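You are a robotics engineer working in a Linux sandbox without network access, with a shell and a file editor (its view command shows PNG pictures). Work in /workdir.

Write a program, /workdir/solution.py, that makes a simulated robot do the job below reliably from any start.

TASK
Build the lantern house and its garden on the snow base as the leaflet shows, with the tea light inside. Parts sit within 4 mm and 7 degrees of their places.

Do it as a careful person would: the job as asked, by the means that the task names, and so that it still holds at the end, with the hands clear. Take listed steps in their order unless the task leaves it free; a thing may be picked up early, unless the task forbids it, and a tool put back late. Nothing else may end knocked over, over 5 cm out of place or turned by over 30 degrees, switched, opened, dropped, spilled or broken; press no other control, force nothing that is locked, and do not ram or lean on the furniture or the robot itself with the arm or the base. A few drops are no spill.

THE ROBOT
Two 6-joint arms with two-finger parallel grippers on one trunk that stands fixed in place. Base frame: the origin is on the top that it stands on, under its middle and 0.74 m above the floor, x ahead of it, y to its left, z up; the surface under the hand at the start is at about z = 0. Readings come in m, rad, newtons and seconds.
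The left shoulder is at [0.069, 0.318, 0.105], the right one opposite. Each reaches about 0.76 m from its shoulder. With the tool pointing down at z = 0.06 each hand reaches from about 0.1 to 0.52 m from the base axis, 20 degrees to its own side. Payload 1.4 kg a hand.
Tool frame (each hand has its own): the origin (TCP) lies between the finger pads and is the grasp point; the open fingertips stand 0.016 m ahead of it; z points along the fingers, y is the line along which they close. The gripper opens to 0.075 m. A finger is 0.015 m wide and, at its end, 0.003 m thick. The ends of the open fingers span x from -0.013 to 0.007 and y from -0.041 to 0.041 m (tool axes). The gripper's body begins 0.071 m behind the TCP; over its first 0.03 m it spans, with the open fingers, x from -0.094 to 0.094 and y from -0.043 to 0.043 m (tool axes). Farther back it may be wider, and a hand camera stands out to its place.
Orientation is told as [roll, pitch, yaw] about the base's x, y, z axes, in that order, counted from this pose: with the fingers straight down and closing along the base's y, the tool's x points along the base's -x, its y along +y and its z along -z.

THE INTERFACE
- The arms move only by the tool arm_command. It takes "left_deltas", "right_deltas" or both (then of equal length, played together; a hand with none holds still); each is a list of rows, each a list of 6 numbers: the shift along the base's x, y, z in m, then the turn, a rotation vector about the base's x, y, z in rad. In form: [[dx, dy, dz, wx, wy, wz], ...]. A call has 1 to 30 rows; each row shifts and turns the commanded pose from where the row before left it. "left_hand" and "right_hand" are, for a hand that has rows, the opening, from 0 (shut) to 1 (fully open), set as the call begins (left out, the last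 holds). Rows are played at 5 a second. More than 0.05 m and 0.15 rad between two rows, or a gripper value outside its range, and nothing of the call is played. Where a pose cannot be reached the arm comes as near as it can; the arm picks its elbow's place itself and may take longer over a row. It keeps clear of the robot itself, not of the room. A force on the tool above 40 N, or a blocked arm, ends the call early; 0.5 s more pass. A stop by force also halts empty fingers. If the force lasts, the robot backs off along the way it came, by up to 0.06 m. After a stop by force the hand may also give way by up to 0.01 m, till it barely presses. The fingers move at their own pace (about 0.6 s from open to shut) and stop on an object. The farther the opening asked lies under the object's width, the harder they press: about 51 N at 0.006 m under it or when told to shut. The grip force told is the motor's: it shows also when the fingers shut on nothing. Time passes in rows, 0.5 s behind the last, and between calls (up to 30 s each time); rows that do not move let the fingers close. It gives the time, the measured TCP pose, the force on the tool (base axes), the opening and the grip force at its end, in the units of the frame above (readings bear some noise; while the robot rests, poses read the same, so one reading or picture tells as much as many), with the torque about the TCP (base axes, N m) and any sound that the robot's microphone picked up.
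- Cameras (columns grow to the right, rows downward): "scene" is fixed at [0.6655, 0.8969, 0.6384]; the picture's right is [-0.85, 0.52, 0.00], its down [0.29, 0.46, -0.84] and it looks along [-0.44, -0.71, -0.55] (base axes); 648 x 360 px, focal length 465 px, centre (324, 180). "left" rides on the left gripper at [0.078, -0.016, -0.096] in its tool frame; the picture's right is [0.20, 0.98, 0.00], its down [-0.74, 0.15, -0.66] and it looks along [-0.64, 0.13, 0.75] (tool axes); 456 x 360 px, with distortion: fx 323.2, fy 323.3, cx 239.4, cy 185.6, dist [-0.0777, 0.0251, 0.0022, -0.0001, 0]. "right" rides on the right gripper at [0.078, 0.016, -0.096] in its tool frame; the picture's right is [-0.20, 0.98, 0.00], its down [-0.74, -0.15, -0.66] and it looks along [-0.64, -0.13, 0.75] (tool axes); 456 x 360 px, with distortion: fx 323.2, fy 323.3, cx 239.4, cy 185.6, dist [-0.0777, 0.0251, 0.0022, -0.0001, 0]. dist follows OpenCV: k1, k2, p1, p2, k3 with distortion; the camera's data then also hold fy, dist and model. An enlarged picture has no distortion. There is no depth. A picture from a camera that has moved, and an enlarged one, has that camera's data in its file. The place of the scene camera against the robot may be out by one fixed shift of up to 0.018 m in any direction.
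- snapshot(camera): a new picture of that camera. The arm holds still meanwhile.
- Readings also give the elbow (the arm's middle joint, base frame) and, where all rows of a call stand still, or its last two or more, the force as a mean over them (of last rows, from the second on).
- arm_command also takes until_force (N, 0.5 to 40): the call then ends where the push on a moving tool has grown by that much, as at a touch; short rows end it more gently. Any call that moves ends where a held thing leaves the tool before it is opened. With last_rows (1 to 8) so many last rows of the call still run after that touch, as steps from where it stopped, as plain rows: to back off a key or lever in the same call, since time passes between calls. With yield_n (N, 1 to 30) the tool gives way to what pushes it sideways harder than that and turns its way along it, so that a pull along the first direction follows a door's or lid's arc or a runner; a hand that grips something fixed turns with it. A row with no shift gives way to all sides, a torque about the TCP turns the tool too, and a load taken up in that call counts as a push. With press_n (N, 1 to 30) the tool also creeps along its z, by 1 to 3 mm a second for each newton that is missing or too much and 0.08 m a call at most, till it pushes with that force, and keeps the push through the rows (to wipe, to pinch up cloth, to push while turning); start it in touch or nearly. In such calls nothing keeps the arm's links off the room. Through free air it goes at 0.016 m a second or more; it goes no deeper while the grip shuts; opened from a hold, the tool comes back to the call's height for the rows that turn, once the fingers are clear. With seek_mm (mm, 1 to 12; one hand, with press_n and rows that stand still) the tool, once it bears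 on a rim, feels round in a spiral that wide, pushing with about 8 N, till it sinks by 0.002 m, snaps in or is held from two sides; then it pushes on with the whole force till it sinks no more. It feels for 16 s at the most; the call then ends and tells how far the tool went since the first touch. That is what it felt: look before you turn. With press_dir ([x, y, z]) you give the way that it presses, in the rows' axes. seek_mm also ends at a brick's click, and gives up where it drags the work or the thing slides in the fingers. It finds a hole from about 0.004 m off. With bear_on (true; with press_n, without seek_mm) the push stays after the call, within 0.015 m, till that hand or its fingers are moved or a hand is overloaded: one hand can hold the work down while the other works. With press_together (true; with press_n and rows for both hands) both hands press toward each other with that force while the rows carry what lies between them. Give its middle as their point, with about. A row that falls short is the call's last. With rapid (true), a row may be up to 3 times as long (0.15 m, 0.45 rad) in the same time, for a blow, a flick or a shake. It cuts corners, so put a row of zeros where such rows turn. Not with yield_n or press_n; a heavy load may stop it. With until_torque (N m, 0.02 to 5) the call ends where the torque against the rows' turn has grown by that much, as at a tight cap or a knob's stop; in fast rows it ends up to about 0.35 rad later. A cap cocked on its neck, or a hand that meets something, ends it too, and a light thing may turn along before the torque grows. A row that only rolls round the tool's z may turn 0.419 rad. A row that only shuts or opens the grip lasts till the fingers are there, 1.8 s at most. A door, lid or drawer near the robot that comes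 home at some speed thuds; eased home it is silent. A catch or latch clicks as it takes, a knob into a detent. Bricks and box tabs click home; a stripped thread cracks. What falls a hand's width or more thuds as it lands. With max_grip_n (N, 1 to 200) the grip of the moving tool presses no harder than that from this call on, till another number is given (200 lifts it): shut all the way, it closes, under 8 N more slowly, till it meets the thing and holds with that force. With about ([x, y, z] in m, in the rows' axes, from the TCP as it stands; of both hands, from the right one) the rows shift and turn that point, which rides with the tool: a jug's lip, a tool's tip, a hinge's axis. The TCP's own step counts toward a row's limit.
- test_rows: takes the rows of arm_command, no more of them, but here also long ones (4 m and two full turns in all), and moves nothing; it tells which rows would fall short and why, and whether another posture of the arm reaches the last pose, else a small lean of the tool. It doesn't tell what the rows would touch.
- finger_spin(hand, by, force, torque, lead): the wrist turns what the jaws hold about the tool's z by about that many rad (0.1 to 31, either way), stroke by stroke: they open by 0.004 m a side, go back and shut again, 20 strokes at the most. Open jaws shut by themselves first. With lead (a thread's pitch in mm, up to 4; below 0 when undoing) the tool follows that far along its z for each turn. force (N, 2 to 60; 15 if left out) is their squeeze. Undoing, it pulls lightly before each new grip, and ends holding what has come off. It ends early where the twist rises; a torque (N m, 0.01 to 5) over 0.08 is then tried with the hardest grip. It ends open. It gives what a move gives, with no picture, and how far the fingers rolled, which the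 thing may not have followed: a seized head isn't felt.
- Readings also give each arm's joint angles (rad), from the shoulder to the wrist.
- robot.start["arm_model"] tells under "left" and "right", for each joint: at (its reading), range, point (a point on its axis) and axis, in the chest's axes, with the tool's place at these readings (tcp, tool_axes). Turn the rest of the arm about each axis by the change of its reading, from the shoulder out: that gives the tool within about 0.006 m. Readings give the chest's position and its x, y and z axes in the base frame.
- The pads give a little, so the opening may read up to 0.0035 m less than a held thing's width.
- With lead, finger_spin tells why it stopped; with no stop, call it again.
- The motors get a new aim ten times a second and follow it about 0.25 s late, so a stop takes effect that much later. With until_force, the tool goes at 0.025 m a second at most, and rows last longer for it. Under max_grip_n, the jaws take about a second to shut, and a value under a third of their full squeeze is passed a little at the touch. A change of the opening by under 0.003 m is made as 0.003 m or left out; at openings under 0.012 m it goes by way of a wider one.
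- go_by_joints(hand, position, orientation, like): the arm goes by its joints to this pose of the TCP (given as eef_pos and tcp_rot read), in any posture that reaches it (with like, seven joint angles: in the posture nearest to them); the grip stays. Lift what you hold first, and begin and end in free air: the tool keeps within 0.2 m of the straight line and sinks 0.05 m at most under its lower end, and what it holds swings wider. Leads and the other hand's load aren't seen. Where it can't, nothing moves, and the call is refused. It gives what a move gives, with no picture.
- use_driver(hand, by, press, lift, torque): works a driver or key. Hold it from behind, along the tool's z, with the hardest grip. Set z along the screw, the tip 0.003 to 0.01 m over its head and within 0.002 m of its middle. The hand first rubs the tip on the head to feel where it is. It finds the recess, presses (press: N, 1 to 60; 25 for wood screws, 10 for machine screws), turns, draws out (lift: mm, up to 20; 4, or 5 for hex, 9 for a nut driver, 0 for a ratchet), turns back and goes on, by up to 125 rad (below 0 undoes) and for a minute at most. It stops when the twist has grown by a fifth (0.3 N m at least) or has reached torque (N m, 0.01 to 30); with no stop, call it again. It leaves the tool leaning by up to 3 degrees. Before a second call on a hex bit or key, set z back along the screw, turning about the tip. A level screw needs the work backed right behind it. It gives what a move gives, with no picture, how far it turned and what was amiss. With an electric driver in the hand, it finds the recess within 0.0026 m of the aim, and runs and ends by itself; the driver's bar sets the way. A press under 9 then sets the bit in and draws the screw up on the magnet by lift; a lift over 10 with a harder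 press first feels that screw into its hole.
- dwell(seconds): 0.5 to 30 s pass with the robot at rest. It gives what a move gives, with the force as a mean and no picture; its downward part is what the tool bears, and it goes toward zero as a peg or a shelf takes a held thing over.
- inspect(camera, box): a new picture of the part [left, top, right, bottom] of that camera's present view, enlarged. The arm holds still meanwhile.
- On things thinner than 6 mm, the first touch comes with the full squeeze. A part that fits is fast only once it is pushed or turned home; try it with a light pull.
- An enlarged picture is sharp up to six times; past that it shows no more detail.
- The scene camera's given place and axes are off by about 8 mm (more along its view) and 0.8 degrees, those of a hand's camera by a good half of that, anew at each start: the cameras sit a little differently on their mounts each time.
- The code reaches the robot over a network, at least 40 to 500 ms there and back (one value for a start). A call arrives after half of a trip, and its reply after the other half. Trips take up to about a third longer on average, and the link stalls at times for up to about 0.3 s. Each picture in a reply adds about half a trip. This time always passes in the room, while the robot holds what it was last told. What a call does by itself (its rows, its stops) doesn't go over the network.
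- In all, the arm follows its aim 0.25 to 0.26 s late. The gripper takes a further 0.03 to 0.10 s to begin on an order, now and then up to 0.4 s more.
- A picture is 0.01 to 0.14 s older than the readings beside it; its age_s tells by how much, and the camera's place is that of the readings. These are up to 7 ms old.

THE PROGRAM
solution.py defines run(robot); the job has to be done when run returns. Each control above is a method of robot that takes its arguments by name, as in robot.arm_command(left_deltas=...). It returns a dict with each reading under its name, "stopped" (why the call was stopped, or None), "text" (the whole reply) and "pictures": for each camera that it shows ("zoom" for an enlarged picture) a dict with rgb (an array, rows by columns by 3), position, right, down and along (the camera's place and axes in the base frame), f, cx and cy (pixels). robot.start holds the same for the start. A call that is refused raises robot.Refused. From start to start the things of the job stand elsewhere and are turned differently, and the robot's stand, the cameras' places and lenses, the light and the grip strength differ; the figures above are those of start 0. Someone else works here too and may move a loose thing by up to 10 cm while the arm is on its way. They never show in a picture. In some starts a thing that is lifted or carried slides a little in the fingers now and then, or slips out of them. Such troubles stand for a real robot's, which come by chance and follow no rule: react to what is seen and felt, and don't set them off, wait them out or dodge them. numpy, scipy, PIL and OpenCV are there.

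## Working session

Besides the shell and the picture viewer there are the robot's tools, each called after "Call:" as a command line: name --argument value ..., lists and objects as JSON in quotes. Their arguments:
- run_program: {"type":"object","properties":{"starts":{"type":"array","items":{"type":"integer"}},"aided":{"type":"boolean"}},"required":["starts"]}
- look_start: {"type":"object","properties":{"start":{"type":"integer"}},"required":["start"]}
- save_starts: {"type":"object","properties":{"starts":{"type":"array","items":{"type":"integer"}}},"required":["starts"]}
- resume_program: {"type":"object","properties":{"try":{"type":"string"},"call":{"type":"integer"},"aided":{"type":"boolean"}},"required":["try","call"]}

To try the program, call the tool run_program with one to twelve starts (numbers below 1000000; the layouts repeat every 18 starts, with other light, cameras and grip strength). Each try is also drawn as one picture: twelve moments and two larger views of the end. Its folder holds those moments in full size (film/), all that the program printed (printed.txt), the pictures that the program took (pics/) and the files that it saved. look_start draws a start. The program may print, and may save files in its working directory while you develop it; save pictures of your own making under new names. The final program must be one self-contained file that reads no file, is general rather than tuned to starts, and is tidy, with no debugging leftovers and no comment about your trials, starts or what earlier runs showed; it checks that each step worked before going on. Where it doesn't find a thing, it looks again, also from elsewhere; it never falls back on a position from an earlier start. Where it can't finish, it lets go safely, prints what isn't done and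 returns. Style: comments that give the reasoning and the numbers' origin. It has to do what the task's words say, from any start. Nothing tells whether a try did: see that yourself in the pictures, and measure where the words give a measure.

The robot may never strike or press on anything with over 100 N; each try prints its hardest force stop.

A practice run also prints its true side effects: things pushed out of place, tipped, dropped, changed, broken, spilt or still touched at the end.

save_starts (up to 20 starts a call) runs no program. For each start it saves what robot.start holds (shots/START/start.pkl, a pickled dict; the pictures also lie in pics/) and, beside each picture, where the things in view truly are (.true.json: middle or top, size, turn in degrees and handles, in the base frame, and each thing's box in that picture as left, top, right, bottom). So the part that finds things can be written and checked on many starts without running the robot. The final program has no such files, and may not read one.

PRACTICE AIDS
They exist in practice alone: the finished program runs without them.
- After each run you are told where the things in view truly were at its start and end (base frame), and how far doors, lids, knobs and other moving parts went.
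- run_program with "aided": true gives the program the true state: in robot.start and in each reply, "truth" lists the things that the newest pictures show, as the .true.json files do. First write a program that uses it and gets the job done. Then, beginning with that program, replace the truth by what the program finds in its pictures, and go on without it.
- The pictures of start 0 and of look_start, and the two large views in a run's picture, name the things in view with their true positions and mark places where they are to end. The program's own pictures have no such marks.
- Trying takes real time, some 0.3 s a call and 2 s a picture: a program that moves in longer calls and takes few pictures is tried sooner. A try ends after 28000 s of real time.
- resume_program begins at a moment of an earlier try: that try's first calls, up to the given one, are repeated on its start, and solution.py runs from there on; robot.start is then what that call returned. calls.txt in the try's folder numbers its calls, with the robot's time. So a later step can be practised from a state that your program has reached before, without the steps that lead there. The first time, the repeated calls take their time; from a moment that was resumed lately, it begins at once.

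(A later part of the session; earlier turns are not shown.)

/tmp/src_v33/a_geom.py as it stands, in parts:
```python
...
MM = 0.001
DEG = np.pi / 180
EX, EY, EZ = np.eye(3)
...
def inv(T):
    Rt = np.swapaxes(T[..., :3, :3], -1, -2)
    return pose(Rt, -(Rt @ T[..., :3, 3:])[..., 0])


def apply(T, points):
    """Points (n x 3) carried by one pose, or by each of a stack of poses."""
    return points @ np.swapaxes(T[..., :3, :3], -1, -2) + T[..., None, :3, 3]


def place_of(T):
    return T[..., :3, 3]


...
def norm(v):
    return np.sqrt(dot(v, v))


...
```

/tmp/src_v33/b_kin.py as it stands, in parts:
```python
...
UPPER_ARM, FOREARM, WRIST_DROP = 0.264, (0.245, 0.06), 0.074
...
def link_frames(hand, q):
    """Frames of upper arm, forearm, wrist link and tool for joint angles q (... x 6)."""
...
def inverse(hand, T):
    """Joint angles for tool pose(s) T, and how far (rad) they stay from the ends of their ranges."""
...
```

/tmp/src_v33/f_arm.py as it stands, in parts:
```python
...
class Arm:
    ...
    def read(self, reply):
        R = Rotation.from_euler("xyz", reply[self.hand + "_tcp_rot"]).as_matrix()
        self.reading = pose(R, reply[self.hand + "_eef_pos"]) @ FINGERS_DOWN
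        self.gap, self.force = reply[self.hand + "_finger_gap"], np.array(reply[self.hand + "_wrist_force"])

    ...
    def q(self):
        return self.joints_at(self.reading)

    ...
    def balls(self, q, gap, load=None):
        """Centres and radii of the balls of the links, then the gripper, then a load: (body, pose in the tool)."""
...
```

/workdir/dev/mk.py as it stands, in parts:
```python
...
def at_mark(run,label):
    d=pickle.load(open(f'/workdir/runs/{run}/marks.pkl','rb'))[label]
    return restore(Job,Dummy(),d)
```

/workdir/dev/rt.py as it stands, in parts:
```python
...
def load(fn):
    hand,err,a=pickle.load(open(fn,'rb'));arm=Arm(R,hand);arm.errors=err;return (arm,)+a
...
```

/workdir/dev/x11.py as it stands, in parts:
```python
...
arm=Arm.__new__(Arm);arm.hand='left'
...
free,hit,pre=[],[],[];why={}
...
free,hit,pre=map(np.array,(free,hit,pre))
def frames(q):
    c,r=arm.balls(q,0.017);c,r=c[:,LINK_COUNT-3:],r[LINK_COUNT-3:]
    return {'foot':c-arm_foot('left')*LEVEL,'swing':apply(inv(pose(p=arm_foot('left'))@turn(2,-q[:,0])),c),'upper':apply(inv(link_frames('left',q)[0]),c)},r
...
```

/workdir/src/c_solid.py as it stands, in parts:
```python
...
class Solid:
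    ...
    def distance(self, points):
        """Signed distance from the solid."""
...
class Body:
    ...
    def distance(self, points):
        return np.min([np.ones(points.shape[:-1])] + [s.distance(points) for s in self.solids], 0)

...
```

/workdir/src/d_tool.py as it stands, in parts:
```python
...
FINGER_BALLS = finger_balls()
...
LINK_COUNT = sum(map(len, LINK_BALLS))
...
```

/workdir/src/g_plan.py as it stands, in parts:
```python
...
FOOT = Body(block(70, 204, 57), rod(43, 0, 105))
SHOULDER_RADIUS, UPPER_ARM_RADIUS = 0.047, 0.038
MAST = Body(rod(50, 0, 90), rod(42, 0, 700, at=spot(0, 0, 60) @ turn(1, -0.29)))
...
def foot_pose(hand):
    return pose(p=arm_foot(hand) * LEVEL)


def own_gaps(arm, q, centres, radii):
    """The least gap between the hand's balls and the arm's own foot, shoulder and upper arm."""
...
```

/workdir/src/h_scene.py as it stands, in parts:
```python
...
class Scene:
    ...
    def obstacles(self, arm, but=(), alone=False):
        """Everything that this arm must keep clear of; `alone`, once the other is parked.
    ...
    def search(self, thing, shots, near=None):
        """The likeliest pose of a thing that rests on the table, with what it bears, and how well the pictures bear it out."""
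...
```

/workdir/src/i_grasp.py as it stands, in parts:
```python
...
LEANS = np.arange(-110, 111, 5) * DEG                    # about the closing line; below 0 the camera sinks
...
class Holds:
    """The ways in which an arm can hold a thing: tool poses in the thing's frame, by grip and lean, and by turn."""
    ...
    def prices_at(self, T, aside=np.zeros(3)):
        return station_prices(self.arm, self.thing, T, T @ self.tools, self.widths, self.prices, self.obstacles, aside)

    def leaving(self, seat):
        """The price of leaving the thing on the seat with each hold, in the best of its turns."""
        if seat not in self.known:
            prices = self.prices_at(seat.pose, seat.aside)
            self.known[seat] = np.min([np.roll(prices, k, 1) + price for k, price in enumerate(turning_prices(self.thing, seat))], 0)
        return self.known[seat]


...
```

```bash
cd /workdir; df -h . | tail -1; du -sh runs; nproc; cd dev; cat tr.py lg.py sh2.py mk.py blob.py; grep -n "WATCH\|mark\|trying\|plan\|grip" ../runs/035_start51/printed.txt | sed -n '/mark tall tree/,$p' | cut -c1-170 | head -30
```

```text
/dev/vda        252G  5.4G   76G   7% /
3.6G	runs
2
from lib import *
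d=sys.argv[1]
shots,log,P,E=pickle.load(open(f'/workdir/runs/{d}/out.pkl','rb'))
last={}
for i,(k,kw,r) in enumerate(log,1):
    for t in r.get('truth',[]):
        n=NAMES.get(t['name'],t['name'])
        if n not in sys.argv[2:]:continue
        v=(t['centre'],t['yaw'],t['tilt'])
        if v not in last.setdefault(n,[]): print(i,k,n,v);last[n].append(v)
from lib import *
d=sys.argv[1];a,b=int(sys.argv[2]),int(sys.argv[3])
shots,log,P,E=pickle.load(open(f'/workdir/runs/{d}/out.pkl','rb'))
for i,(k,kw,r) in enumerate(log[a-1:b],a):
    if k!='arm_command': print(i,k);continue
    h=[x for x in HANDS if x+'_deltas' in kw][0];D=np.array(kw[h+'_deltas'])
    print(i,h[0],len(D),(D[:,:3].sum(0)/MM).round(1),{x:y for x,y in kw.items() if 'deltas' not in x},'->',(np.array(r[h+'_eef_pos'])/MM).round(1),r[h+'_wrist_force'],round(r[h+'_finger_gap']/MM,1))
from lib import *
# sh2.py run call... : shots at 2x with fits, with occlusion
d=sys.argv[1];shots,log,P,E=pickle.load(open(f'/workdir/runs/{d}/out.pkl','rb'));K=kit();ims=[];Z=1.5 if len(sys.argv)<7 else 1
calls=[i for i,x in enumerate(log,1) if x[0] in('snapshot','inspect')]
for c in sys.argv[2:]:
    x=shots[calls.index(int(c))];p=repic(x);im=cv2.resize(gam(p.rgb,0.75),None,fx=Z,fy=Z,interpolation=cv2.INTER_CUBIC)
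    last={n:p.pose@T for n,T,s in x[10]}
    for n,T in last.items(): overlay(p,K[n].body,T,[(K[m].body,U,0) for m,U in last.items() if m!=n],s=Z,im=im,col=(255,0,255) if n!='base' else (0,0,255))
    cv2.putText(im,c,(4,16),0,0.5,(255,255,0),1);ims.append(im)
grid(ims,2 if Z>1 else 3)
# restore a Job from a mark, with a robot that only follows commands
from lib import *
exec(open('/workdir/dev/common.py').read())
class Dummy:
    n=0;truth={}
def at_mark(run,label):
    d=pickle.load(open(f'/workdir/runs/{run}/marks.pkl','rb'))[label]
    return restore(Job,Dummy(),d)
# blob.py run label -> /tmp/blob.py ; prints the call number
import sys,pickle,zlib,base64
d=pickle.load(open(f'/workdir/runs/{sys.argv[1]}/marks.pkl','rb'))[sys.argv[2]]
open('/tmp/blob.py','w').write('BLOB=%r\n'%base64.b64encode(zlib.compress(pickle.dumps(d))).decode());print('call',d['n'])
425:# mark tall tree 367 264
426:  plan right 11.1 0 30 RELAY
428:  plan right 10.9 0 30 RELAY
430:  grip [ 0.1  0.9 -0.5  0.1  0.1 -0.1] gap 42.9 44.0
438:# mark over tall tree 381 282
462:  plan left 1.8 0 15 
465:  plan left 1.9 0 15 
467:  grip [-0.8  0.1  0.6  0.2 -0.2 -0.2] gap 41.8 44.0
475:# mark over tall tree 411 295
500:# mark small tree 428 299
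501:  plan right 1.7 0 10 
503:the small tree is not where it was; trying again
506:no hold on the small tree; trying again
507:no hold on the small tree; trying again
508:no hold on the small tree; trying again
509:no hold on the small tree; trying again
510:no hold on the small tree; trying again
511:no hold on the small tree; trying again
512:no hold on the small tree; trying again
513:no hold on the small tree; trying again
514:no hold on the small tree; trying again
```

```bash
cd /workdir/dev; export OMP_NUM_THREADS=1; python tr.py 035_start51 'small fir tree' | cut -c1-200; python tr.py 035_start45 'wooden snowman' | cut -c1-200 | head -12;  python tr.py 035_start45 'tall fir tree' | cut -c1-200 | head -20
```

```text
(no output)
```

```bash
cd /workdir/dev; export OMP_NUM_THREADS=1; python tr.py 035_start51 'small tree' 'tall tree' | cut -c1-200; echo; python tr.py 035_start45 'snowman' 'tall tree'| cut -c1-200 | head -32; sed -n '/mark tall tree/,/mark small tree/p' ../runs/035_start45/printed.txt | cut -c1-220 | head -50
```

```text
1 arm_command tall tree ([0.56, -0.249, 0.055], -25.0, 0)
1 arm_command small tree ([0.164, -0.185, 0.038], 107.0, 0)
293 arm_command small tree ([0.235, -0.182, 0.013], 89.0, 103)
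295 arm_command small tree ([0.236, -0.182, 0.014], 82.0, 109)
296 arm_command small tree ([0.232, -0.181, 0.013], 80.0, 105)
297 arm_command small tree ([0.232, -0.181, 0.012], 80.0, 105)
298 arm_command small tree ([0.231, -0.181, 0.013], 80.0, 104)
303 arm_command small tree ([0.228, -0.182, 0.013], 69.0, 103)
313 arm_command small tree ([0.227, -0.182, 0.013], 67.0, 103)
376 arm_command tall tree ([0.56, -0.249, 0.055], -25.0, 1)
377 arm_command tall tree ([0.559, -0.249, 0.076], -25.0, 0)
378 arm_command tall tree ([0.263, -0.052, 0.096], 28.0, 1)
382 arm_command tall tree ([0.259, -0.053, 0.078], 28.0, 0)
383 arm_command tall tree ([0.26, -0.053, 0.076], 28.0, 0)
384 arm_command tall tree ([0.26, -0.052, 0.078], 28.0, 0)
387 arm_command tall tree ([0.259, -0.053, 0.071], 28.0, 1)
388 arm_command tall tree ([0.26, -0.053, 0.065], 28.0, 1)
392 arm_command tall tree ([0.26, -0.053, 0.066], 28.0, 1)
393 arm_command tall tree ([0.26, -0.052, 0.065], 28.0, 0)
405 arm_command tall tree ([0.26, -0.051, 0.065], 30.0, 1)
406 arm_command tall tree ([0.26, -0.052, 0.088], 30.0, 0)
407 arm_command tall tree ([0.227, 0.124, 0.194], -169.0, 25)
408 arm_command tall tree ([0.347, 0.134, 0.097], -90.0, 2)
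409 arm_command tall tree ([0.347, 0.134, 0.096], -90.0, 2)
412 arm_command tall tree ([0.343, 0.14, 0.079], -90.0, 1)
413 arm_command tall tree ([0.343, 0.14, 0.077], -90.0, 1)
414 arm_command tall tree ([0.344, 0.139, 0.077], -90.0, 1)
415 arm_command tall tree ([0.344, 0.138, 0.08], -90.0, 1)
416 arm_command tall tree ([0.345, 0.14, 0.078], -90.0, 1)
419 arm_command tall tree ([0.344, 0.139, 0.069], -90.0, 1)
420 arm_command tall tree ([0.345, 0.138, 0.065], -90.0, 1)
421 arm_command tall tree ([0.344, 0.138, 0.065], -90.0, 1)
425 arm_command tall tree ([0.345, 0.138, 0.065], -90.0, 0)

1 arm_command tall tree ([0.367, -0.378, 0.055], -175.0, 0)
1 arm_command snowman ([0.144, -0.18, 0.038], 111.0, 0)
311 arm_command tall tree ([0.364, -0.376, 0.055], -174.0, 5)
312 arm_command tall tree ([0.363, -0.375, 0.079], -174.0, 5)
313 arm_command tall tree ([0.243, -0.368, 0.016], -81.0, 100)
330 arm_command tall tree ([0.242, -0.367, 0.016], -85.0, 101)
331 arm_command tall tree ([0.243, -0.367, 0.04], -85.0, 101)
332 arm_command tall tree ([0.192, -0.215, 0.046], -110.0, 101)
332 arm_command snowman ([0.103, -0.124, 0.016], 0.0, 102)
334 arm_command tall tree ([0.19, -0.213, 0.019], -109.0, 100)
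335 arm_command tall tree ([0.19, -0.214, 0.016], -108.0, 100)
337 arm_command tall tree ([0.194, -0.219, 0.016], -109.0, 99)
339 arm_command tall tree ([0.194, -0.219, 0.016], -108.0, 100)
351 arm_command tall tree ([0.194, -0.219, 0.016], -109.0, 100)
352 arm_command tall tree ([0.193, -0.217, 0.036], -110.0, 100)
353 arm_command tall tree ([0.327, 0.068, 0.097], -85.0, 2)
358 arm_command tall tree ([0.327, 0.065, 0.08], -86.0, 1)
359 arm_command tall tree ([0.326, 0.065, 0.078], -86.0, 1)
360 arm_command tall tree ([0.328, 0.064, 0.079], -86.0, 1)
363 arm_command tall tree ([0.327, 0.064, 0.074], -86.0, 1)
364 arm_command tall tree ([0.327, 0.064, 0.069], -86.0, 1)
365 arm_command tall tree ([0.328, 0.064, 0.065], -86.0, 1)
370 arm_command tall tree ([0.328, 0.063, 0.065], -86.0, 0)
463 arm_command snowman ([0.103, -0.124, 0.016], 3.0, 100)
464 arm_command snowman ([0.103, -0.124, 0.038], 4.0, 100)
465 arm_command snowman ([0.174, 0.157, 0.053], 62.0, 101)
467 arm_command snowman ([0.171, 0.157, 0.025], 61.0, 101)
468 arm_command snowman ([0.172, 0.157, 0.024], 61.0, 101)
469 arm_command snowman ([0.173, 0.157, 0.024], 62.0, 101)
471 arm_command snowman ([0.18, 0.162, 0.022], 60.0, 101)
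472 arm_command snowman ([0.176, 0.159, 0.023], 61.0, 101)
473 arm_command snowman ([0.176, 0.159, 0.025], 61.0, 101)
# mark tall tree 295 238
  plan right 3.0 0 35 
   track r tall tree  0.9 156 [-0.8 -1.  -0. ] [ 0.2  0.3 -0.1]
  plan right 3.0 0 35 
   track r tall tree WIDE 0.27 36 [-1.   2.6  0. ] [ 1.  -0.6  0.5]
the tall tree is not where it was; trying again
   track r tall tree  0.89 159 [1.3 2.  0.1] [0. 0. 0.]
  plan right 3.0 0 35 
   track r tall tree  0.87 157 [-0.5  1.6 -1. ] [ 0.  -0.1  0.1]
  plan right 3.0 0 35 
   track r tall tree  0.33 44 [-2.7 -1.9  0.3] [-0.   0.4 -0. ]
  WATCH 311 tall tree (array([ 0.367, -0.378,  0.055]), 0) -> [ 0.364 -0.376  0.055] 5 -174.0
  grip [ 0.3 -0.3 -0.6 -0.1 -0.1  0.2] gap 42.2 44.0
  ! 313 stopped in row 6 (right hand): the held thing left the tool; the commanded pose is now the measured one []
the right arm stopped: stopped in row 6 (right hand): the held thing left the tool; the commanded pose is now the measured one; trying again
   track r tall tree  0.0 0 [-0.1 -1.2  0.1] [0. 0. 0.]
find tall tree 0.04 0.07 [ 0.019  0.    -0.001]
find tall tree 0.16 0.37 [-0.006  0.007  0.007]
  plan right 11.8 0 100 RELAY
   track r tall tree  0.89 184 [ 1.4 -2.5 -1.1] [-0.   0.1  0.1]
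  plan right 12.6 0 100 RELAY
   track r tall tree  0.91 144 [ 0.6  1.7 -1.4] [-0.  -0.3  0.2]
  grip [-0.3 -0.1 -0.2  0.  -0.2  0.1] gap 41.4 44.0
  WATCH 332 snowman (array([ 0.144, -0.18 ,  0.038]), 0) -> [ 0.103 -0.124  0.016] 102 0.0
   track r tall tree  0.87 119 [1.  0.1 0.5] [-0.9 -0.5  1.8]
   = foot [ 1.3 28.8 -3.4] true-est [-5.  2.  6.] tilt 101 100.7
# mark over tall tree 333 305
   track r tall tree  0.89 121 [-0.  -0.2  0. ] [ 0.  -0.2  0.3]
   = foot [ 0.6 -0.6  3.8] true-est [-6.  2.  6.] tilt 100 100.4
   dab [0. 0. 0.] [ 2.1 -2.5 -2.6] [ 0.9 -0.2  0.5]
   track r tall tree  0.85 127 [-0.2 -3.9 -1.1] [-0.1 -0.3 -0.2]
   = foot [ 3.6 -1.4 -1.4] true-est [-6.  2.  6.] tilt 100 100.3
   sits True True [ 3.3 -1.7 -1.4  0.3 -0.2 -0. ]
  plan left 6.5 0 45 
   track l tall tree  0.86 146 [-5.3 -2.   0.9] [ 0.1  0.2 -0.1]
  plan left 6.8 0 50 
   track l tall tree  0.48 29 [0.9 0.6 0.3] [0.  0.1 0.3]
  grip [ 0.5 -0.5 -0.1  0.2 -0.1 -0. ] gap 42.9 44.0
  watch 200 0.83 0.95 0.32 [0.67 0.74 0.07] 0.28
   track l base  0.89 103 [-3.3 -2.8 -1.5] [ 0.   0.1 -0.7]
   track r base  0.84 84 [0.8 3.3 4. ] [0.3 0.1 0.6]
   track r tall tree  0.87 153 [-0.5 -1.9  3.7] [ 0.4 -2.  -0. ]
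   track l tall tree  0.71 82 [ 2.1  0.3 -0.1] [0.9 0.4 0.5]
   fused [ 0.4 -0.1  1.4  0.9 -0.7 -0.2] [-0.4 -0.3  0.5  0.3 -0.7 -0.1] 1.6
   = foot [-4.4  1.1 21.9] true-est [-0. -0.  0.] tilt 2 1.5
# mark over tall tree 357 318
   track l base  0.95 107 [ 0.  -0.3  0. ] [-0.   0.2 -0.1]
   track r base  0.74 95 [ 0.2 -0.1  0.1] [ 0.2  0.  -0.2]
   track r tall tree  0.76 149 [-0.2  0.2  0.8] [ 0.6 -0.7  0. ]
   track l tall tree  0.63 73 [-0.7  0.   0.3] [-0.1  0.5 -0. ]
```

```bash
cd /workdir; grep -l "left the tool" runs/*/printed.txt; grep -h -B3 "left the tool" runs/*/printed.txt | grep -v "^the" | cut -c1-150 | head -30; cd dev; OMP_NUM_THREADS=1 python lg.py 035_start51 288 296; OMP_NUM_THREADS=1 python lg.py 035_start45 308 314
```

```text
runs/035_start45/printed.txt
   track r tall tree  0.33 44 [-2.7 -1.9  0.3] [-0.   0.4 -0. ]
  WATCH 311 tall tree (array([ 0.367, -0.378,  0.055]), 0) -> [ 0.364 -0.376  0.055] 5 -174.0
  grip [ 0.3 -0.3 -0.6 -0.1 -0.1  0.2] gap 42.2 44.0
  ! 313 stopped in row 6 (right hand): the held thing left the tool; the commanded pose is now the measured one []
288 l 17 [-4.9  2.3 -9. ] {} -> [310.2  42.8 154.8] [-0.3, 3.4, 7.7] 17.6
289 snapshot
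290 inspect
291 l 8 [ 2.8  0.  37.6] {} -> [303.2  44.3 161.5] [0.6, 0.1, -1.4] 17.6
292 r 22 [ -52.2 -182.2  562.1] {} -> [ 302.8 -302.3  712.8] [-0.1, 0.7, 0.7] 75.0
293 l 25 [ -91.  -286.5  -50. ] {} -> [ 209.4 -235.8  104. ] [0.3, 0.4, 0.2] 17.6
294 snapshot
295 l 6 [  1.7  -1.9 -23.6] {} -> [ 211.1 -240.1   85.9] [0.7, 1.5, 1.9] 17.6
296 l 8 [ 0.  0. -0.] {} -> [ 210.  -241.2   86.4] [0.4, 1.7, 0.2] 17.6
308 snapshot
309 r 8 [ 12.5  19.7 -39.1] {} -> [ 370.4 -385.1   39.4] [-0.9, 0.9, -0.1] 56.2
310 r 8 [ 0.7  1.1 -2.1] {} -> [ 372.1 -382.8   36.7] [-0.4, 0.0, -0.1] 56.2
311 r 6 [0. 0. 0.] {'right_hand': 0.0, 'max_grip_n': 40} -> [ 372.2 -382.8   36.7] [0.1, -0.7, 0.3] 42.2
312 r 6 [ 0.3 -0.2 27.8] {} -> [ 371.5 -382.4   61. ] [0.1, 0.4, -2.4] 42.2
313 r 30 [ 36.3 217.5  98. ] {} -> [ 352.4 -370.8  204.6] [-0.2, -0.4, 0.3] 0.0
314 r 22 [-58.6  36.5 149.8] {} -> [ 295.5 -334.5  352.3] [0.2, 0.9, -0.3] 0.0
```

```bash
cd /workdir/dev; cat x10.py; cat lib.py | head -40; cat dry.py; cat ed.py; cat x11.py x12.py | head -60
```

```text
def run(robot):
    class D: n=0;truth={}
    sc=restore(Job,D(),unblob(BLOB));f=sc.things['fence'];a=sc.arms[0]
    arms=[Arm(robot,h) for h in HANDS];arm,other=arms
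    for b in arms:
        b.errors=np.zeros(14);q=b.q
        rise=inverse(b.hand,stepped(b.pose,np.r_[0.03*EZ,turn(2,-SIDE[b.hand]*q[0])[:3,:3]@EY*-0.12]))[0]
        b.play(paced(b.hand,dense([q,rise,[q[0],-0.5,1.6,1.3,*q[4:]],[q[0],*SURVEYING],np.r_[max(q[0],0),PARKED]])))
    arm.play(paced('left',dense([arm.q,[0.0,0.0,1.5,1.2,1.57,0]])));q0=inverse('left',arm.command)[0];arm.set_gap(0.017,4)
    def test(path):
        Ts=np.concatenate([arm.command[None],forward('left',path)])
        try: return robot.test_rows(left_deltas=step_between(Ts[:-1],Ts[1:]).round(4).tolist())['text']
        except robot.Refused as e: return 'REF '+str(e)
    own=lambda Q:own_gaps(arm,Q,*arm.balls(Q,0.017))
    H=Holds(a,f,[]);T=f.home.pose;spec=[];out=[]
    for g,lo,hi in ((0,-62,-18),(1,8,66)):
        for k in range(len(H.tools)):
            lean=LEANS[k%len(LEANS)]/DEG
            if not lo<lean<hi or not np.isfinite(H.prices[k,g]): continue
            tool=T@H.tools[k,g];res=[]
            for ways in ([backed(a,tool,s) for s in (1,.75,.5,.25,0)],[raised(a,tool),shift(z=0.02)@tool,shift(z=LIFT)@tool,shift(z=0.006)@tool,tool]):
                Q=a.readings_of(a.reach(np.array(ways))[0]);qa=Q[0]+[0,0.5,-0.5,0,0,0]
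                path=np.vstack([np.linspace(q0,qa,13)[1:],np.linspace(qa,Q[0],14)[1:-1],Q,Q[-1:]]);t=test(path);out.append((0.017,path,t))
                m=re.search(r'short: row ([\d, ]+)\(row \d+: ([^;]*)',t);res.append(((own(Q)/MM).round().astype(int),m and (m[1],m[2][-8:])))
            spec.append((g,k//len(LEANS),round(lean),res))
    n=0
    while n<900:
        Q=RANDOM.uniform(JOINT_LOW,JOINT_HIGH,(20000,6));Q[:,0]=RANDOM.uniform(-1.6,2.2,len(Q));T=forward('left',Q)
        k=(joint_room(Q)>0.06)&(T[:,2,3]>0.0)&(T[:,2,3]<0.2)&(tilt_of(T)>1.9);Q=Q[k]
        g=own(Q);G,low=gaps(arm,Q,[(MAST,np.eye(4),0.02),*other.as_obstacles(0.04)],0.017)
        for qb in Q[(g<-0.008)&(g>-0.03)&(low>0.0)&(G[:,:3].min(1)>0.01)]:
            qa=qb+RANDOM.normal(size=(60,6))*0.3;qa=qa[(own(qa)>0.039)&(joint_room(qa)>0.06)]
            if not len(qa): continue
            qa=qa[norm(qa-qb).argmin()];path=np.vstack([np.linspace(q0,qa,11)[1:],np.linspace(qa,qb,21)[1:]])
            if own(path[:10]).min()<0.035 or joint_room(path).min()<0.04: continue
            out.append((0.017,path,test(path)));n+=1
    pickle.dump((out,spec),open('self.pkl','wb'));print(len(out))
import sys,pickle,time,glob,os
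for _f in sorted(glob.glob('/workdir/src/*.py')): exec(compile(open(_f).read(),_f,'exec'))
sys.path.insert(0,'/workdir/dev')
from v import grid,gam
from layouts import layout
np.set_printoptions(precision=4,suppress=True,linewidth=170)
cam_T=camera_pose
def overlay(pic,body,T,obs=(),s=2,g=0.7,im=None,col=(255,0,255)):
    if im is None: im=cv2.resize(gam(pic.rgb,g),None,fx=s,fy=s,interpolation=cv2.INTER_CUBIC)
    o=Outline(pic,body,T,obs,2);px,cr=o.pixels,o.creases
    for p,c in zip(px,cr): cv2.circle(im,tuple(np.round(((p+.5)*s-.5)*16).astype(int)),12,(0,255,255) if c else col,-1,cv2.LINE_AA,4)
    return im
NAMES={'snow base':'base','battery tea light':'tea light','red door gable':'red gable','white back gable':'white gable','picket fence':'fence','grey roof':'roof','orange chimney':'chimney','tall fir tree':'tall tree','small fir tree':'small tree','wooden snowman':'snowman','star post':'star','black top hat':'hat','garden block':'garden block','wall block':'rack','lantern house leaflet':'leaflet'}
def true_poses(L):
    P={NAMES[t['name']]:standing(*t['centre'][:2],t['foot_top_z'][0],t['yaw']*DEG) for t in L if t['name'] in NAMES}
    if 'rack' not in P: P['rack']=P['white gable']@spot(0,-105,-6.5)
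    for n,y in RACK_SLOTS.items():
        if n not in P: P[n]=P['rack']@spot(0,y,6.5)
    if 'leaflet' not in P: P['leaflet']=standing(0.645,P['base'][1,3],0,-np.pi/2)
    return P
def repic(x):
    rgb,f,c,d,T,bl=x[:6];p=Picture(dict(rgb=rgb,f=f[0],fy=f[1],cx=c[0],cy=c[1],dist=d),pose(rot(rotvec(T[:3,:3])),T[:3,3]));p.blind=bl.astype(np.float32);return p
# whole motion logic on a kinematic stand-in with true poses
from t7 import *
import io,contextlib,re
mark=lambda sc,l: print('#',l) if l in sc.things else 0
import lib;lib.mark=mark
Fake.judge=lambda *a:0
def look(self,arm,*w): self.shots.append(type('S',(),dict(arm=arm))());return True
Scene.look=look;Job.sight=lambda s,t,shot,*a: shot or (_ for _ in ()).throw(Trouble('no view of '+t.name));Job.sight_face=lambda s,t:0
Seating.sight=lambda s,*a:True;Seating.may_be_home=lambda *a:True
def down(s): s.arm.follow([s.tool(s.bottom)]);return True
Seating.insert=Seating.lay=down;Arm.holds=lambda s,w:True
_sg=Arm.set_gap
def sg(s,g,rows=2,**o): _sg(s,max(g,0.005),rows)
Arm.set_gap=sg
_r=lib.route;fails=[0,0]
def rt(*a):
    t=time.time();r=_r(*a);fails[r is None]+=1
    if r is None: print('noroute')
    if r is None or time.time()-t>1.5: pickle.dump((a[0].hand,a[0].errors,a[1:]),open(f'/tmp/noroute_{n}_{sum(fails)}.pkl','wb'))
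    return r
lib.route=rt
for n in [int(x) for x in sys.argv[1:]] or range(18):
    sc=true_scene(n);sc.__class__=Job;sc.parts=[t for t in sc.things.values() if t.grips];sc.undone=list(sc.parts);Job.strays=lambda s:[];sc.robot=sc.arms[0].robot;t0=time.time();fails[:]=0,0
    for a in sc.arms: a.command=a.reading;sc.robot.T[a.hand]=a.reading
    for a in sc.arms: a.set_gap(0.075)
    for t in sc.things.values():
        if t.name in SLOTS and t.name!='star': t.put(sc.things['rack'],t.pose)
    f=io.StringIO()
    with contextlib.redirect_stdout(f):
        try: sc.build()
        except Trouble as e: print('TROUBLE',e)
    txt=f.getvalue();open(f'/tmp/dry_{n}.txt','w').write(txt);out=[]
    for sec in txt.split('# ')[1:]:
        name=sec.split('\n')[0];w=re.findall(r'watch (\d+) [\d.]+ ([\d.]+) ([\d.]+) \[(.*)\] (\S+)',sec);notes=[l for l in sec.split('\n') if 'trying' in l or 'TROUBLE' in l or l=='noroute']
        if not w: notes.append('NOWATCH')
        notes+=[f'w {x[1]} d{x[2]} cos{x[4]}' for x in w if float(x[1])<0.6 or abs(float(x[4]))>0.7]
        if sec.count('sits')>1: notes.append(f'x{sec.count("sits")}')
        if notes: out.append(name+': '+', '.join(notes)+';')
    print(n,'rows',sc.robot.rows,fails,round(time.time()-t0),*out,flush=True)
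def sub(fn,a,b):
    fn='/workdir/src/'+fn.removesuffix('.py')+'.py';s=open(fn).read();assert s.count(a)==1,(fn,a,s.count(a));open(fn,'w').write(s.replace(a,b))
def between(fn,a,b,new):
    fn='/workdir/src/'+fn.removesuffix('.py')+'.py';s=open(fn).read();assert s.count(a)==1,(fn,a,s.count(a));i=s.index(a);j=s.index(b,i+1) if b else len(s);open(fn,'w').write(s[:i]+new+s[j:])
from lib import *
import re
arm=Arm.__new__(Arm);arm.hand='left'
out=pickle.load(open('/workdir/runs/034_start20/self.pkl','rb'))[0]
free,hit,pre=[],[],[];why={}
for gap,path,t in out:
    if t.startswith('REF'): continue
    m=re.search(r'\(row (\d+): ([^;]*);',t);k=int(m[1])-1 if m else len(path)
    why[m and m[2]]=why.get(m and m[2],0)+1
    free+=list(path[max(10,k-6):k])
    if m and m[2].endswith("robot's body") and k>10: hit.append(path[k]);pre.append(path[k-1])
free,hit,pre=map(np.array,(free,hit,pre))
def frames(q):
    c,r=arm.balls(q,0.017);c,r=c[:,LINK_COUNT-3:],r[LINK_COUNT-3:]
    return {'foot':c-arm_foot('left')*LEVEL,'swing':apply(inv(pose(p=arm_foot('left'))@turn(2,-q[:,0])),c),'upper':apply(inv(link_frames('left',q)[0]),c)},r
if __name__=='__main__':
    print(why,len(free),len(hit))
    own=lambda Q:own_gaps(arm,Q,*arm.balls(Q,0.017))/MM
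    print('hit',np.percentile(own((hit+pre)/2),[0,5,25,50,75,95,100]).round(),'free',np.percentile(own(free),[0,1,5,25]).round())
    F,r=frames(free);ims=[]
    for name,c in F.items():
        for ax,(i,j),lim in ((1,(0,2),25),(0,(1,2),25),(2,(0,1),15),(2,(0,1),15),(2,(0,1),15)):
            mid={'foot':[0,0,20,45,70],'swing':[0,0,-25,0,25],'upper':[0,0,0,50,100]}[name][len(ims)%5]*MM
            im=np.full((400,400,3),255,np.uint8);d=np.abs(c[...,ax]-mid);z0={'foot':60,'swing':0,'upper':50}[name] if ax!=2 else 0
            for sel,col in ((np.arange(len(r))!=149,(150,150,150)),(np.arange(len(r))==149,(255,120,120))):
                for n,b in zip(*np.nonzero((d<r)&sel)):
                    p=c[n,b]/MM;cv2.circle(im,(int(200+1.5*p[i]),int(200-1.5*(p[j]-z0))),int(1.5*np.sqrt(r[b]**2-d[n,b]**2)/MM),col,-1)
            for v in range(-100,101,50):
                cv2.line(im,(int(200+1.5*v),0),(int(200+1.5*v),399),(0,160,0),1);cv2.line(im,(0,int(200+1.5*v)),(399,int(200+1.5*v)),(0,160,0),1)
            cv2.putText(im,f'{name} {"xyz"[i]}{"xyz"[j]} at {mid*1000:.0f} z0 {z0}',(4,16),0,0.5,(0,0,255),1);ims.append(im)
    grid(ims,5)
from x11 import *
from scipy.optimize import least_squares
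def prep(q):
    F,r=frames(q);T=forward('left',q)
    G={'foot':inv(foot_pose('left'))@T,'upper':inv(link_frames('left',q)[0])@T}
    # keep the 25 nearest balls
    d=np.minimum(norm(F['upper']-np.clip(F['upper'][...,2:],0,.264)*EZ),norm((F['foot']-np.clip(F['foot'],[0,-.07,0],[0,.07,.06]))))-r;d[:,149]=9
    k=np.argsort(d,1)[:,:30];g=lambda a:np.take_along_axis(a,k[...,None],1)
    return {n:g(F[n])/MM for n in G},r[k]/MM,G
names='t w0 z0 w1 z1 rs xs r2 x2 rc cx cy cz rr'.split();p0=np.array([38,100,15,45,70,50,0,42,0,18,83,-17,-105,45.])
def model(p,D,each=False):
    t,w0,z0,w1,z1,rs,xs,r2,x2,rc,cx,cy,cz,rr=p;F,r,G=D
    cam={n:apply(G[n],np.array([[cx,cy,cz]])*MM)/MM for n in G};r=np.c_[r,np.full(len(r),rc)]
    f,u=(np.concatenate([F[n],cam[n]],1) for n in('foot','upper'))
    P=np.stack([np.abs(f[...,1]),f[...,2]],-1);ds=[]
    C=np.array([(w0,-50),(w0,z0),(w1,z1),(-50,z1)]);ins=np.ones(P.shape[:-1],bool);dm=1e9
    for a,b in zip(C,C[1:]):
        e=b-a;s=np.clip((P-a)@e/(e@e),0,1);dm=np.minimum(dm,norm(P-a-s[...,None]*e));ins&=((P-a)@np.array([e[1],-e[0]])<0)
    d=np.where(ins,-dm,dm);e=np.abs(f[...,0])-t;wedge=np.minimum(np.maximum(d,e),0)+np.hypot(np.maximum(d,0),np.maximum(e,0))
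    rod_=norm(f-np.clip(f[...,2:],0,105)*EZ)-rr
    sh=norm(u-xs*EX)-rs;up=norm(u-np.clip(u[...,2:],0,264)*EZ-x2*EX)-r2
    A=np.stack([wedge,rod_,sh,up])-r
    return A if each else A.min((0,2))
Df,Dh,Dm=prep(np.vstack([pre,free[::6]])),prep(hit),prep((hit+pre)/2)
def rep(p):
    f,h=model(p,Df),model(p,Dh);print(dict(zip(names,p.round(1).tolist())));print(' hit',np.percentile(h,[50,75,90,95,99,100]).round(1),'free',np.percentile(f,[0,1,5,10,25,50]).round(1))
res=lambda p:np.r_[np.minimum(model(p,Df),0),np.maximum(model(p,Dh),0),0.02*(p-p0)]
rep(p0);p=least_squares(res,p0,loss='soft_l1',f_scale=1.5,diff_step=None,x_scale=1).x;rep(p)
A=model(p,Dh,True);print('by prim',np.bincount(A.min(2).argmin(0)))
```

```bash
cd /workdir/dev; cat > x14.py <<'E'
from mk import *
d='035_start36'
shots,log,P,E=pickle.load(open(f'/workdir/runs/{d}/out.pkl','rb'))
sc=at_mark(d,'chimney');arm=sc.arms[0]
print('errors',(arm.errors[:6]/DEG).round(1))
for i,(k,kw,r) in enumerate(log,1):
    if k=='arm_command' and 'reach' in r['text']:
        arm.read(r);q=inverse('left',arm.reading)[0][None];c,rad=arm.balls(q,arm.gap)
        print(i,re.search(r'\(row.*',r['text'])[0][:130]);
        hand,rr=c[:,LINK_COUNT-3:],rad[LINK_COUNT-3:]
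        upper=apply(inv(link_frames('left',q)[0]),hand)
        fa=norm(upper-np.clip(upper[...,2:],0,UPPER_ARM)*EZ)-UPPER_ARM_RADIUS-rr;sh=norm(upper)-SHOULDER_RADIUS-rr
        f=FOOT.distance(apply(inv(foot_pose('left')),hand[0]))-rr;m=MAST.distance(c[0])-rad
        print('   q',q[0].round(2),'tcp',(place_of(arm.reading)/MM).round(),'upper',round(fa.min()/MM),fa.argmin(),'sh',round(sh.min()/MM),sh.argmin(),'foot',round(f.min()/MM),f.argmin(),(hand[0,f.argmin()]/MM).round(),'mast',round(m.min()/MM),m.argmin()-LINK_COUNT+3,(c[0,m.argmin()]/MM).round(),len(rr))
t=sc.things['chimney'];print(place_of(t.pose))
for a in sc.arms:
    H=Holds(a,t,sc.obstacles(a,[t],alone=True));p=H.prices_at(t.pose);l=H.leaving(t.home)
    print(a.hand,np.isfinite(p).sum(),p.min().round(1),np.isfinite(l).sum(),l.min().round(1),np.isfinite(p+l).sum(),(p+l).min())
    if np.isfinite(p).any():
        for k in np.argwhere(np.isfinite(p+l))[::4]: print(round(LEANS[k[0]]/DEG),k[1],p[tuple(k)].round(1),end=' | ')
E
OMP_NUM_THREADS=1 python x14.py
```

```text
errors [-0.4 -0.7 -0.9 -2.2 -0.7 -0.4]
236 (row 3: the arm would meet the robot's body; short by 0.004 m and 0.0 rad)
   q [ 1.84 -0.7   2.45  1.19  1.84  0.84] tcp [ 40. 181.  77.] upper 28 50 sh 19 50 foot 7 5 [ 55. 191.  62.] mast 67 1 [ 18. 146. 258.] 150
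245 (row 3: the arm would meet the robot's body; short by 0.005 m and 0.0 rad)
   q [ 1.7  -0.65  2.43  1.16  1.69  0.46] tcp [ 45. 180.  78.] upper 24 149 sh 23 149 foot 10 5 [ 62. 188.  63.] mast 61 94 [ 36. 110. 153.] 150
254 (row 3: the arm would meet the robot's body; short by 0.005 m and 0.0 rad)
   q [ 1.72 -0.64  2.43  1.19  1.74  0.74] tcp [ 41. 179.  78.] upper 34 50 sh 25 50 foot 9 5 [ 55. 190.  63.] mast 63 1 [ 34. 131. 257.] 150
263 (row 3: the arm would meet the robot's body; short by 0.006 m and 0.0 rad)
   q [ 1.79 -0.77  2.48  1.16  1.77  0.54] tcp [ 44. 185.  78.] upper 22 149 sh 18 149 foot 8 5 [ 61. 191.  63.] mast 70 94 [ 33. 122. 160.] 150
272 (row 3: the arm would meet the robot's body; short by 0.009 m and 0.0 rad)
   q [ 1.99 -0.76  2.48  1.22  1.95  0.98] tcp [ 38. 184.  78.] upper 22 50 sh 13 50 foot 7 5 [ 54. 193.  64.] mast 76 94 [ 37. 127. 165.] 150
282 (row 7: the arm would meet the robot's body; short by 0.004 m and 0.0 rad)
   q [ 2.29  0.12  2.23  1.35  1.91 -0.44] tcp [ 39. 165.  68.] upper 32 149 sh 54 87 foot 12 53 [ 45. 185.  58.] mast 21 -1 [-117.   98.  237.] 150
291 (row 4: the arm would meet the robot's body; short by 0.007 m and 0.0 rad)
   q [0.89 0.   2.31 1.34 1.18 0.58] tcp [ 58. 166.  76.] upper 50 50 sh 41 45 foot 13 3 [ 58. 184.  61.] mast 88 81 [ 69. 141.  96.] 150
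300 (row 3: the arm would meet the robot's body; short by 0.005 m and 0.0 rad)
   q [ 1.9  -0.66  2.44  1.24  1.91  1.14] tcp [ 38. 179.  78.] upper 27 50 sh 18 50 foot 7 5 [ 51. 192.  63.] mast 62 1 [  8. 144. 254.] 150
309 (row 6: the arm would meet the robot's body; short by 0.004 m and 0.0 rad)
   q [ 2.43  0.05  2.31  1.31  1.97 -0.55] tcp [ 37. 166.  67.] upper 40 149 sh 44 93 foot 11 59 [ 28. 185.  59.] mast 55 -1 [-128.  137.  236.] 150
318 (row 3: the arm would meet the robot's body; short by 0.009 m and 0.0 rad)
   q [ 1.88 -0.87  2.52  1.16  1.84  0.58] tcp [ 45. 188.  77.] upper 17 149 sh 10 149 foot 7 5 [ 63. 192.  63.] mast 77 94 [ 29. 133. 164.] 150
[ 0.0394  0.1625 -0.0004]
left 70 0.3 312 0.9 14 3.1580098694704484
-30 2 4.0 | -15 3 3.3 | 35 19 1.6 | 40 19 1.7 | right 63 0.9 264 3.6 1 11.05694421329668
-60 18 7.3 | 
```

```bash
cd /workdir/dev; cat > x15.py <<'E'
from x11 import *
F,r=frames(free);c=F['foot']/MM;r=r/MM
H,_=frames(hit);h=H['foot']/MM
own=lambda Q:own_gaps(arm,Q,*arm.balls(Q,0.017))/MM
# free balls near the ends of the foot
sel=(np.abs(c[...,0])<45+r)&(np.abs(c[...,1])>80)&(np.abs(c[...,1])-r<125)&(c[...,2]-r<68)
n,b=np.nonzero(sel);print(len(set(n)))
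import collections
tab={}
for i,j in zip(n,b):
    x,y,z=c[i,j];key=(int(np.sign(y)),int((abs(x)-r[j])//10*10),int((z-r[j])//10*10));tab[key]=min(tab.get(key,999),abs(y)-r[j])
for s in (-1,1):
    print('side',s)
    for z in range(70,-20,-10): print(z,[round(tab.get((s,x,z),0)) for x in range(-20,50,10)])
g=own(hit);k=np.argsort(-g)[:40]
for i in k:
    d=FOOT.distance(h[i]*MM)/MM-r;j=d.argmin()
    if d[j]<g[i]+6: print(round(g[i]),j,h[i,j].round(),round(r[j]),end=' | ')
E
OMP_NUM_THREADS=1 python x15.py
```

```text
1080
side -1
70 [0, 0, 0, 0, 0, 0, 0]
60 [64, 62, 64, 64, 67, 66, 73]
50 [62, 72, 83, 62, 64, 65, 65]
40 [105, 103, 111, 105, 90, 71, 79]
30 [112, 112, 113, 103, 96, 92, 70]
20 [0, 117, 113, 96, 94, 77, 73]
10 [106, 115, 113, 118, 103, 90, 85]
0 [0, 116, 116, 123, 85, 84, 70]
-10 [0, 115, 116, 108, 106, 109, 102]
side 1
70 [0, 0, 0, 0, 0, 0, 0]
60 [81, 68, 67, 63, 58, 67, 57]
50 [91, 71, 64, 62, 59, 49, 59]
40 [113, 92, 96, 65, 59, 49, 64]
30 [106, 104, 99, 99, 87, 49, 65]
20 [111, 104, 107, 100, 79, 72, 72]
10 [121, 101, 98, 98, 95, 75, 72]
0 [0, 98, 86, 98, 93, 81, 77]
-10 [0, 109, 92, 102, 104, 78, 78]
8 93 [ -12. -120.   65.] 12 | 8 53 [   2. -111.   58.] 1 | 7 53 [ -4. 111.  44.] 1 | 6 5 [  -3. -110.   51.] 1 | 6 123 [61.  0. 58.] 12 | 6 5 [ 42. -87.  37.] 1 | 6 149 [  10. -127.   47.] 19 | 6 149 [  -6. -127.   52.] 19 | 5 40 [ 52. -85.  53.] 12 | 5 81 [ 45. -99.  64.] 6 | 5 27 [ 36. 112.  56.] 5 | 5 68 [ -11. -114.   60.] 3 | 5 53 [ -3. 109.  38.] 1 | 5 130 [  38. -104.   69.] 7 | 5 27 [ -5. 111.  60.] 5 | 5 149 [ 24. -68. 114.] 19 | 5 53 [ 45. -65.  51.] 1 | 5 5 [ -8. 101.  63.] 1 | 5 53 [41. 74. 40.] 1 | 5 3 [41. 61. 43.] 1 | 5 53 [ 41. -55.  45.] 1 | 5 46 [  -4. -114.   71.] 14 | 
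```

```bash
cd /workdir/dev; cat > x16.py <<'E'
from x11 import *
def own(Q,tip,gap=0.017):
    c,r=arm.balls(Q,gap);r=r.copy();n=len(FINGER_BALLS)
    for o in (0,n): r[LINK_COUNT+o:LINK_COUNT+o+6]+=tip*MM
    return own_gaps(arm,Q,c,r)/MM
print(FINGER_BALLS[:7]/MM)
for tip in (0,3,5,7):
    print(tip,'hit',np.percentile(own(hit,tip),[50,75,90,95,99,100]).round(1),'pre',np.percentile(own(pre,tip),[1,5,10,25,50]).round(1))
F,r=frames(hit);j=(FOOT.distance(F['foot'])-r);k=j.min(1)<own(hit,0)*MM+1e-6
for name,lo,hi in (('tips',3,9),('finger',9,51),('tips2',51,57),('finger2',57,99),('palm',99,149),('cam',149,150)):
    s=k&(j.argmin(1)>=lo)&(j.argmin(1)<hi);print(name,s.sum(),np.percentile(own(hit[s],0),[5,50,95]).round(1),np.percentile(own(pre[s],0),[5,50,95]).round(1))
E
OMP_NUM_THREADS=1 python x16.py
```

```text
[[ -5.8351   1.4313  14.5      1.4313]
 [ -0.6332   1.4313  14.5      1.4313]
 [  4.5687   1.4313  14.5      1.4313]
 [-10.4487   1.9125   9.       1.9125]
 [ -5.6033   1.9125   9.       1.9125]
 [ -0.7579   1.9125   9.       1.9125]
 [  4.0875   1.9125   9.       1.9125]]
0 hit [-4.2 -1.2  1.6  3.5  6.3 10.2] pre [-7.6 -5.8 -4.5 -2.5  0. ]
3 hit [-4.3 -1.3  1.6  3.   5.9 10.2] pre [-8.  -5.8 -4.5 -2.7 -0.1]
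5 hit [-4.3 -1.3  1.3  2.9  5.9 10.2] pre [-8.2 -6.  -4.8 -2.8 -0.2]
7 hit [-4.5 -1.5  1.2  2.8  5.9 10.2] pre [-8.7 -6.3 -5.  -2.8 -0.2]
tips 17 [-4.2  0.6  5.9] [ 0.2  2.7 11.1]
finger 39 [-12.2  -4.6   5.2] [-6.2  0.3 10.4]
tips2 14 [-9.5  0.5  7.5] [-4.7  6.2 14.2]
finger2 38 [-8.8 -3.2  3.5] [-3.7  1.2  8.7]
palm 47 [-12.9  -4.1   1.7] [-8.5 -0.5  6. ]
cam 56 [-14.2  -5.8   1.7] [-7.8  0.7  7.4]
```

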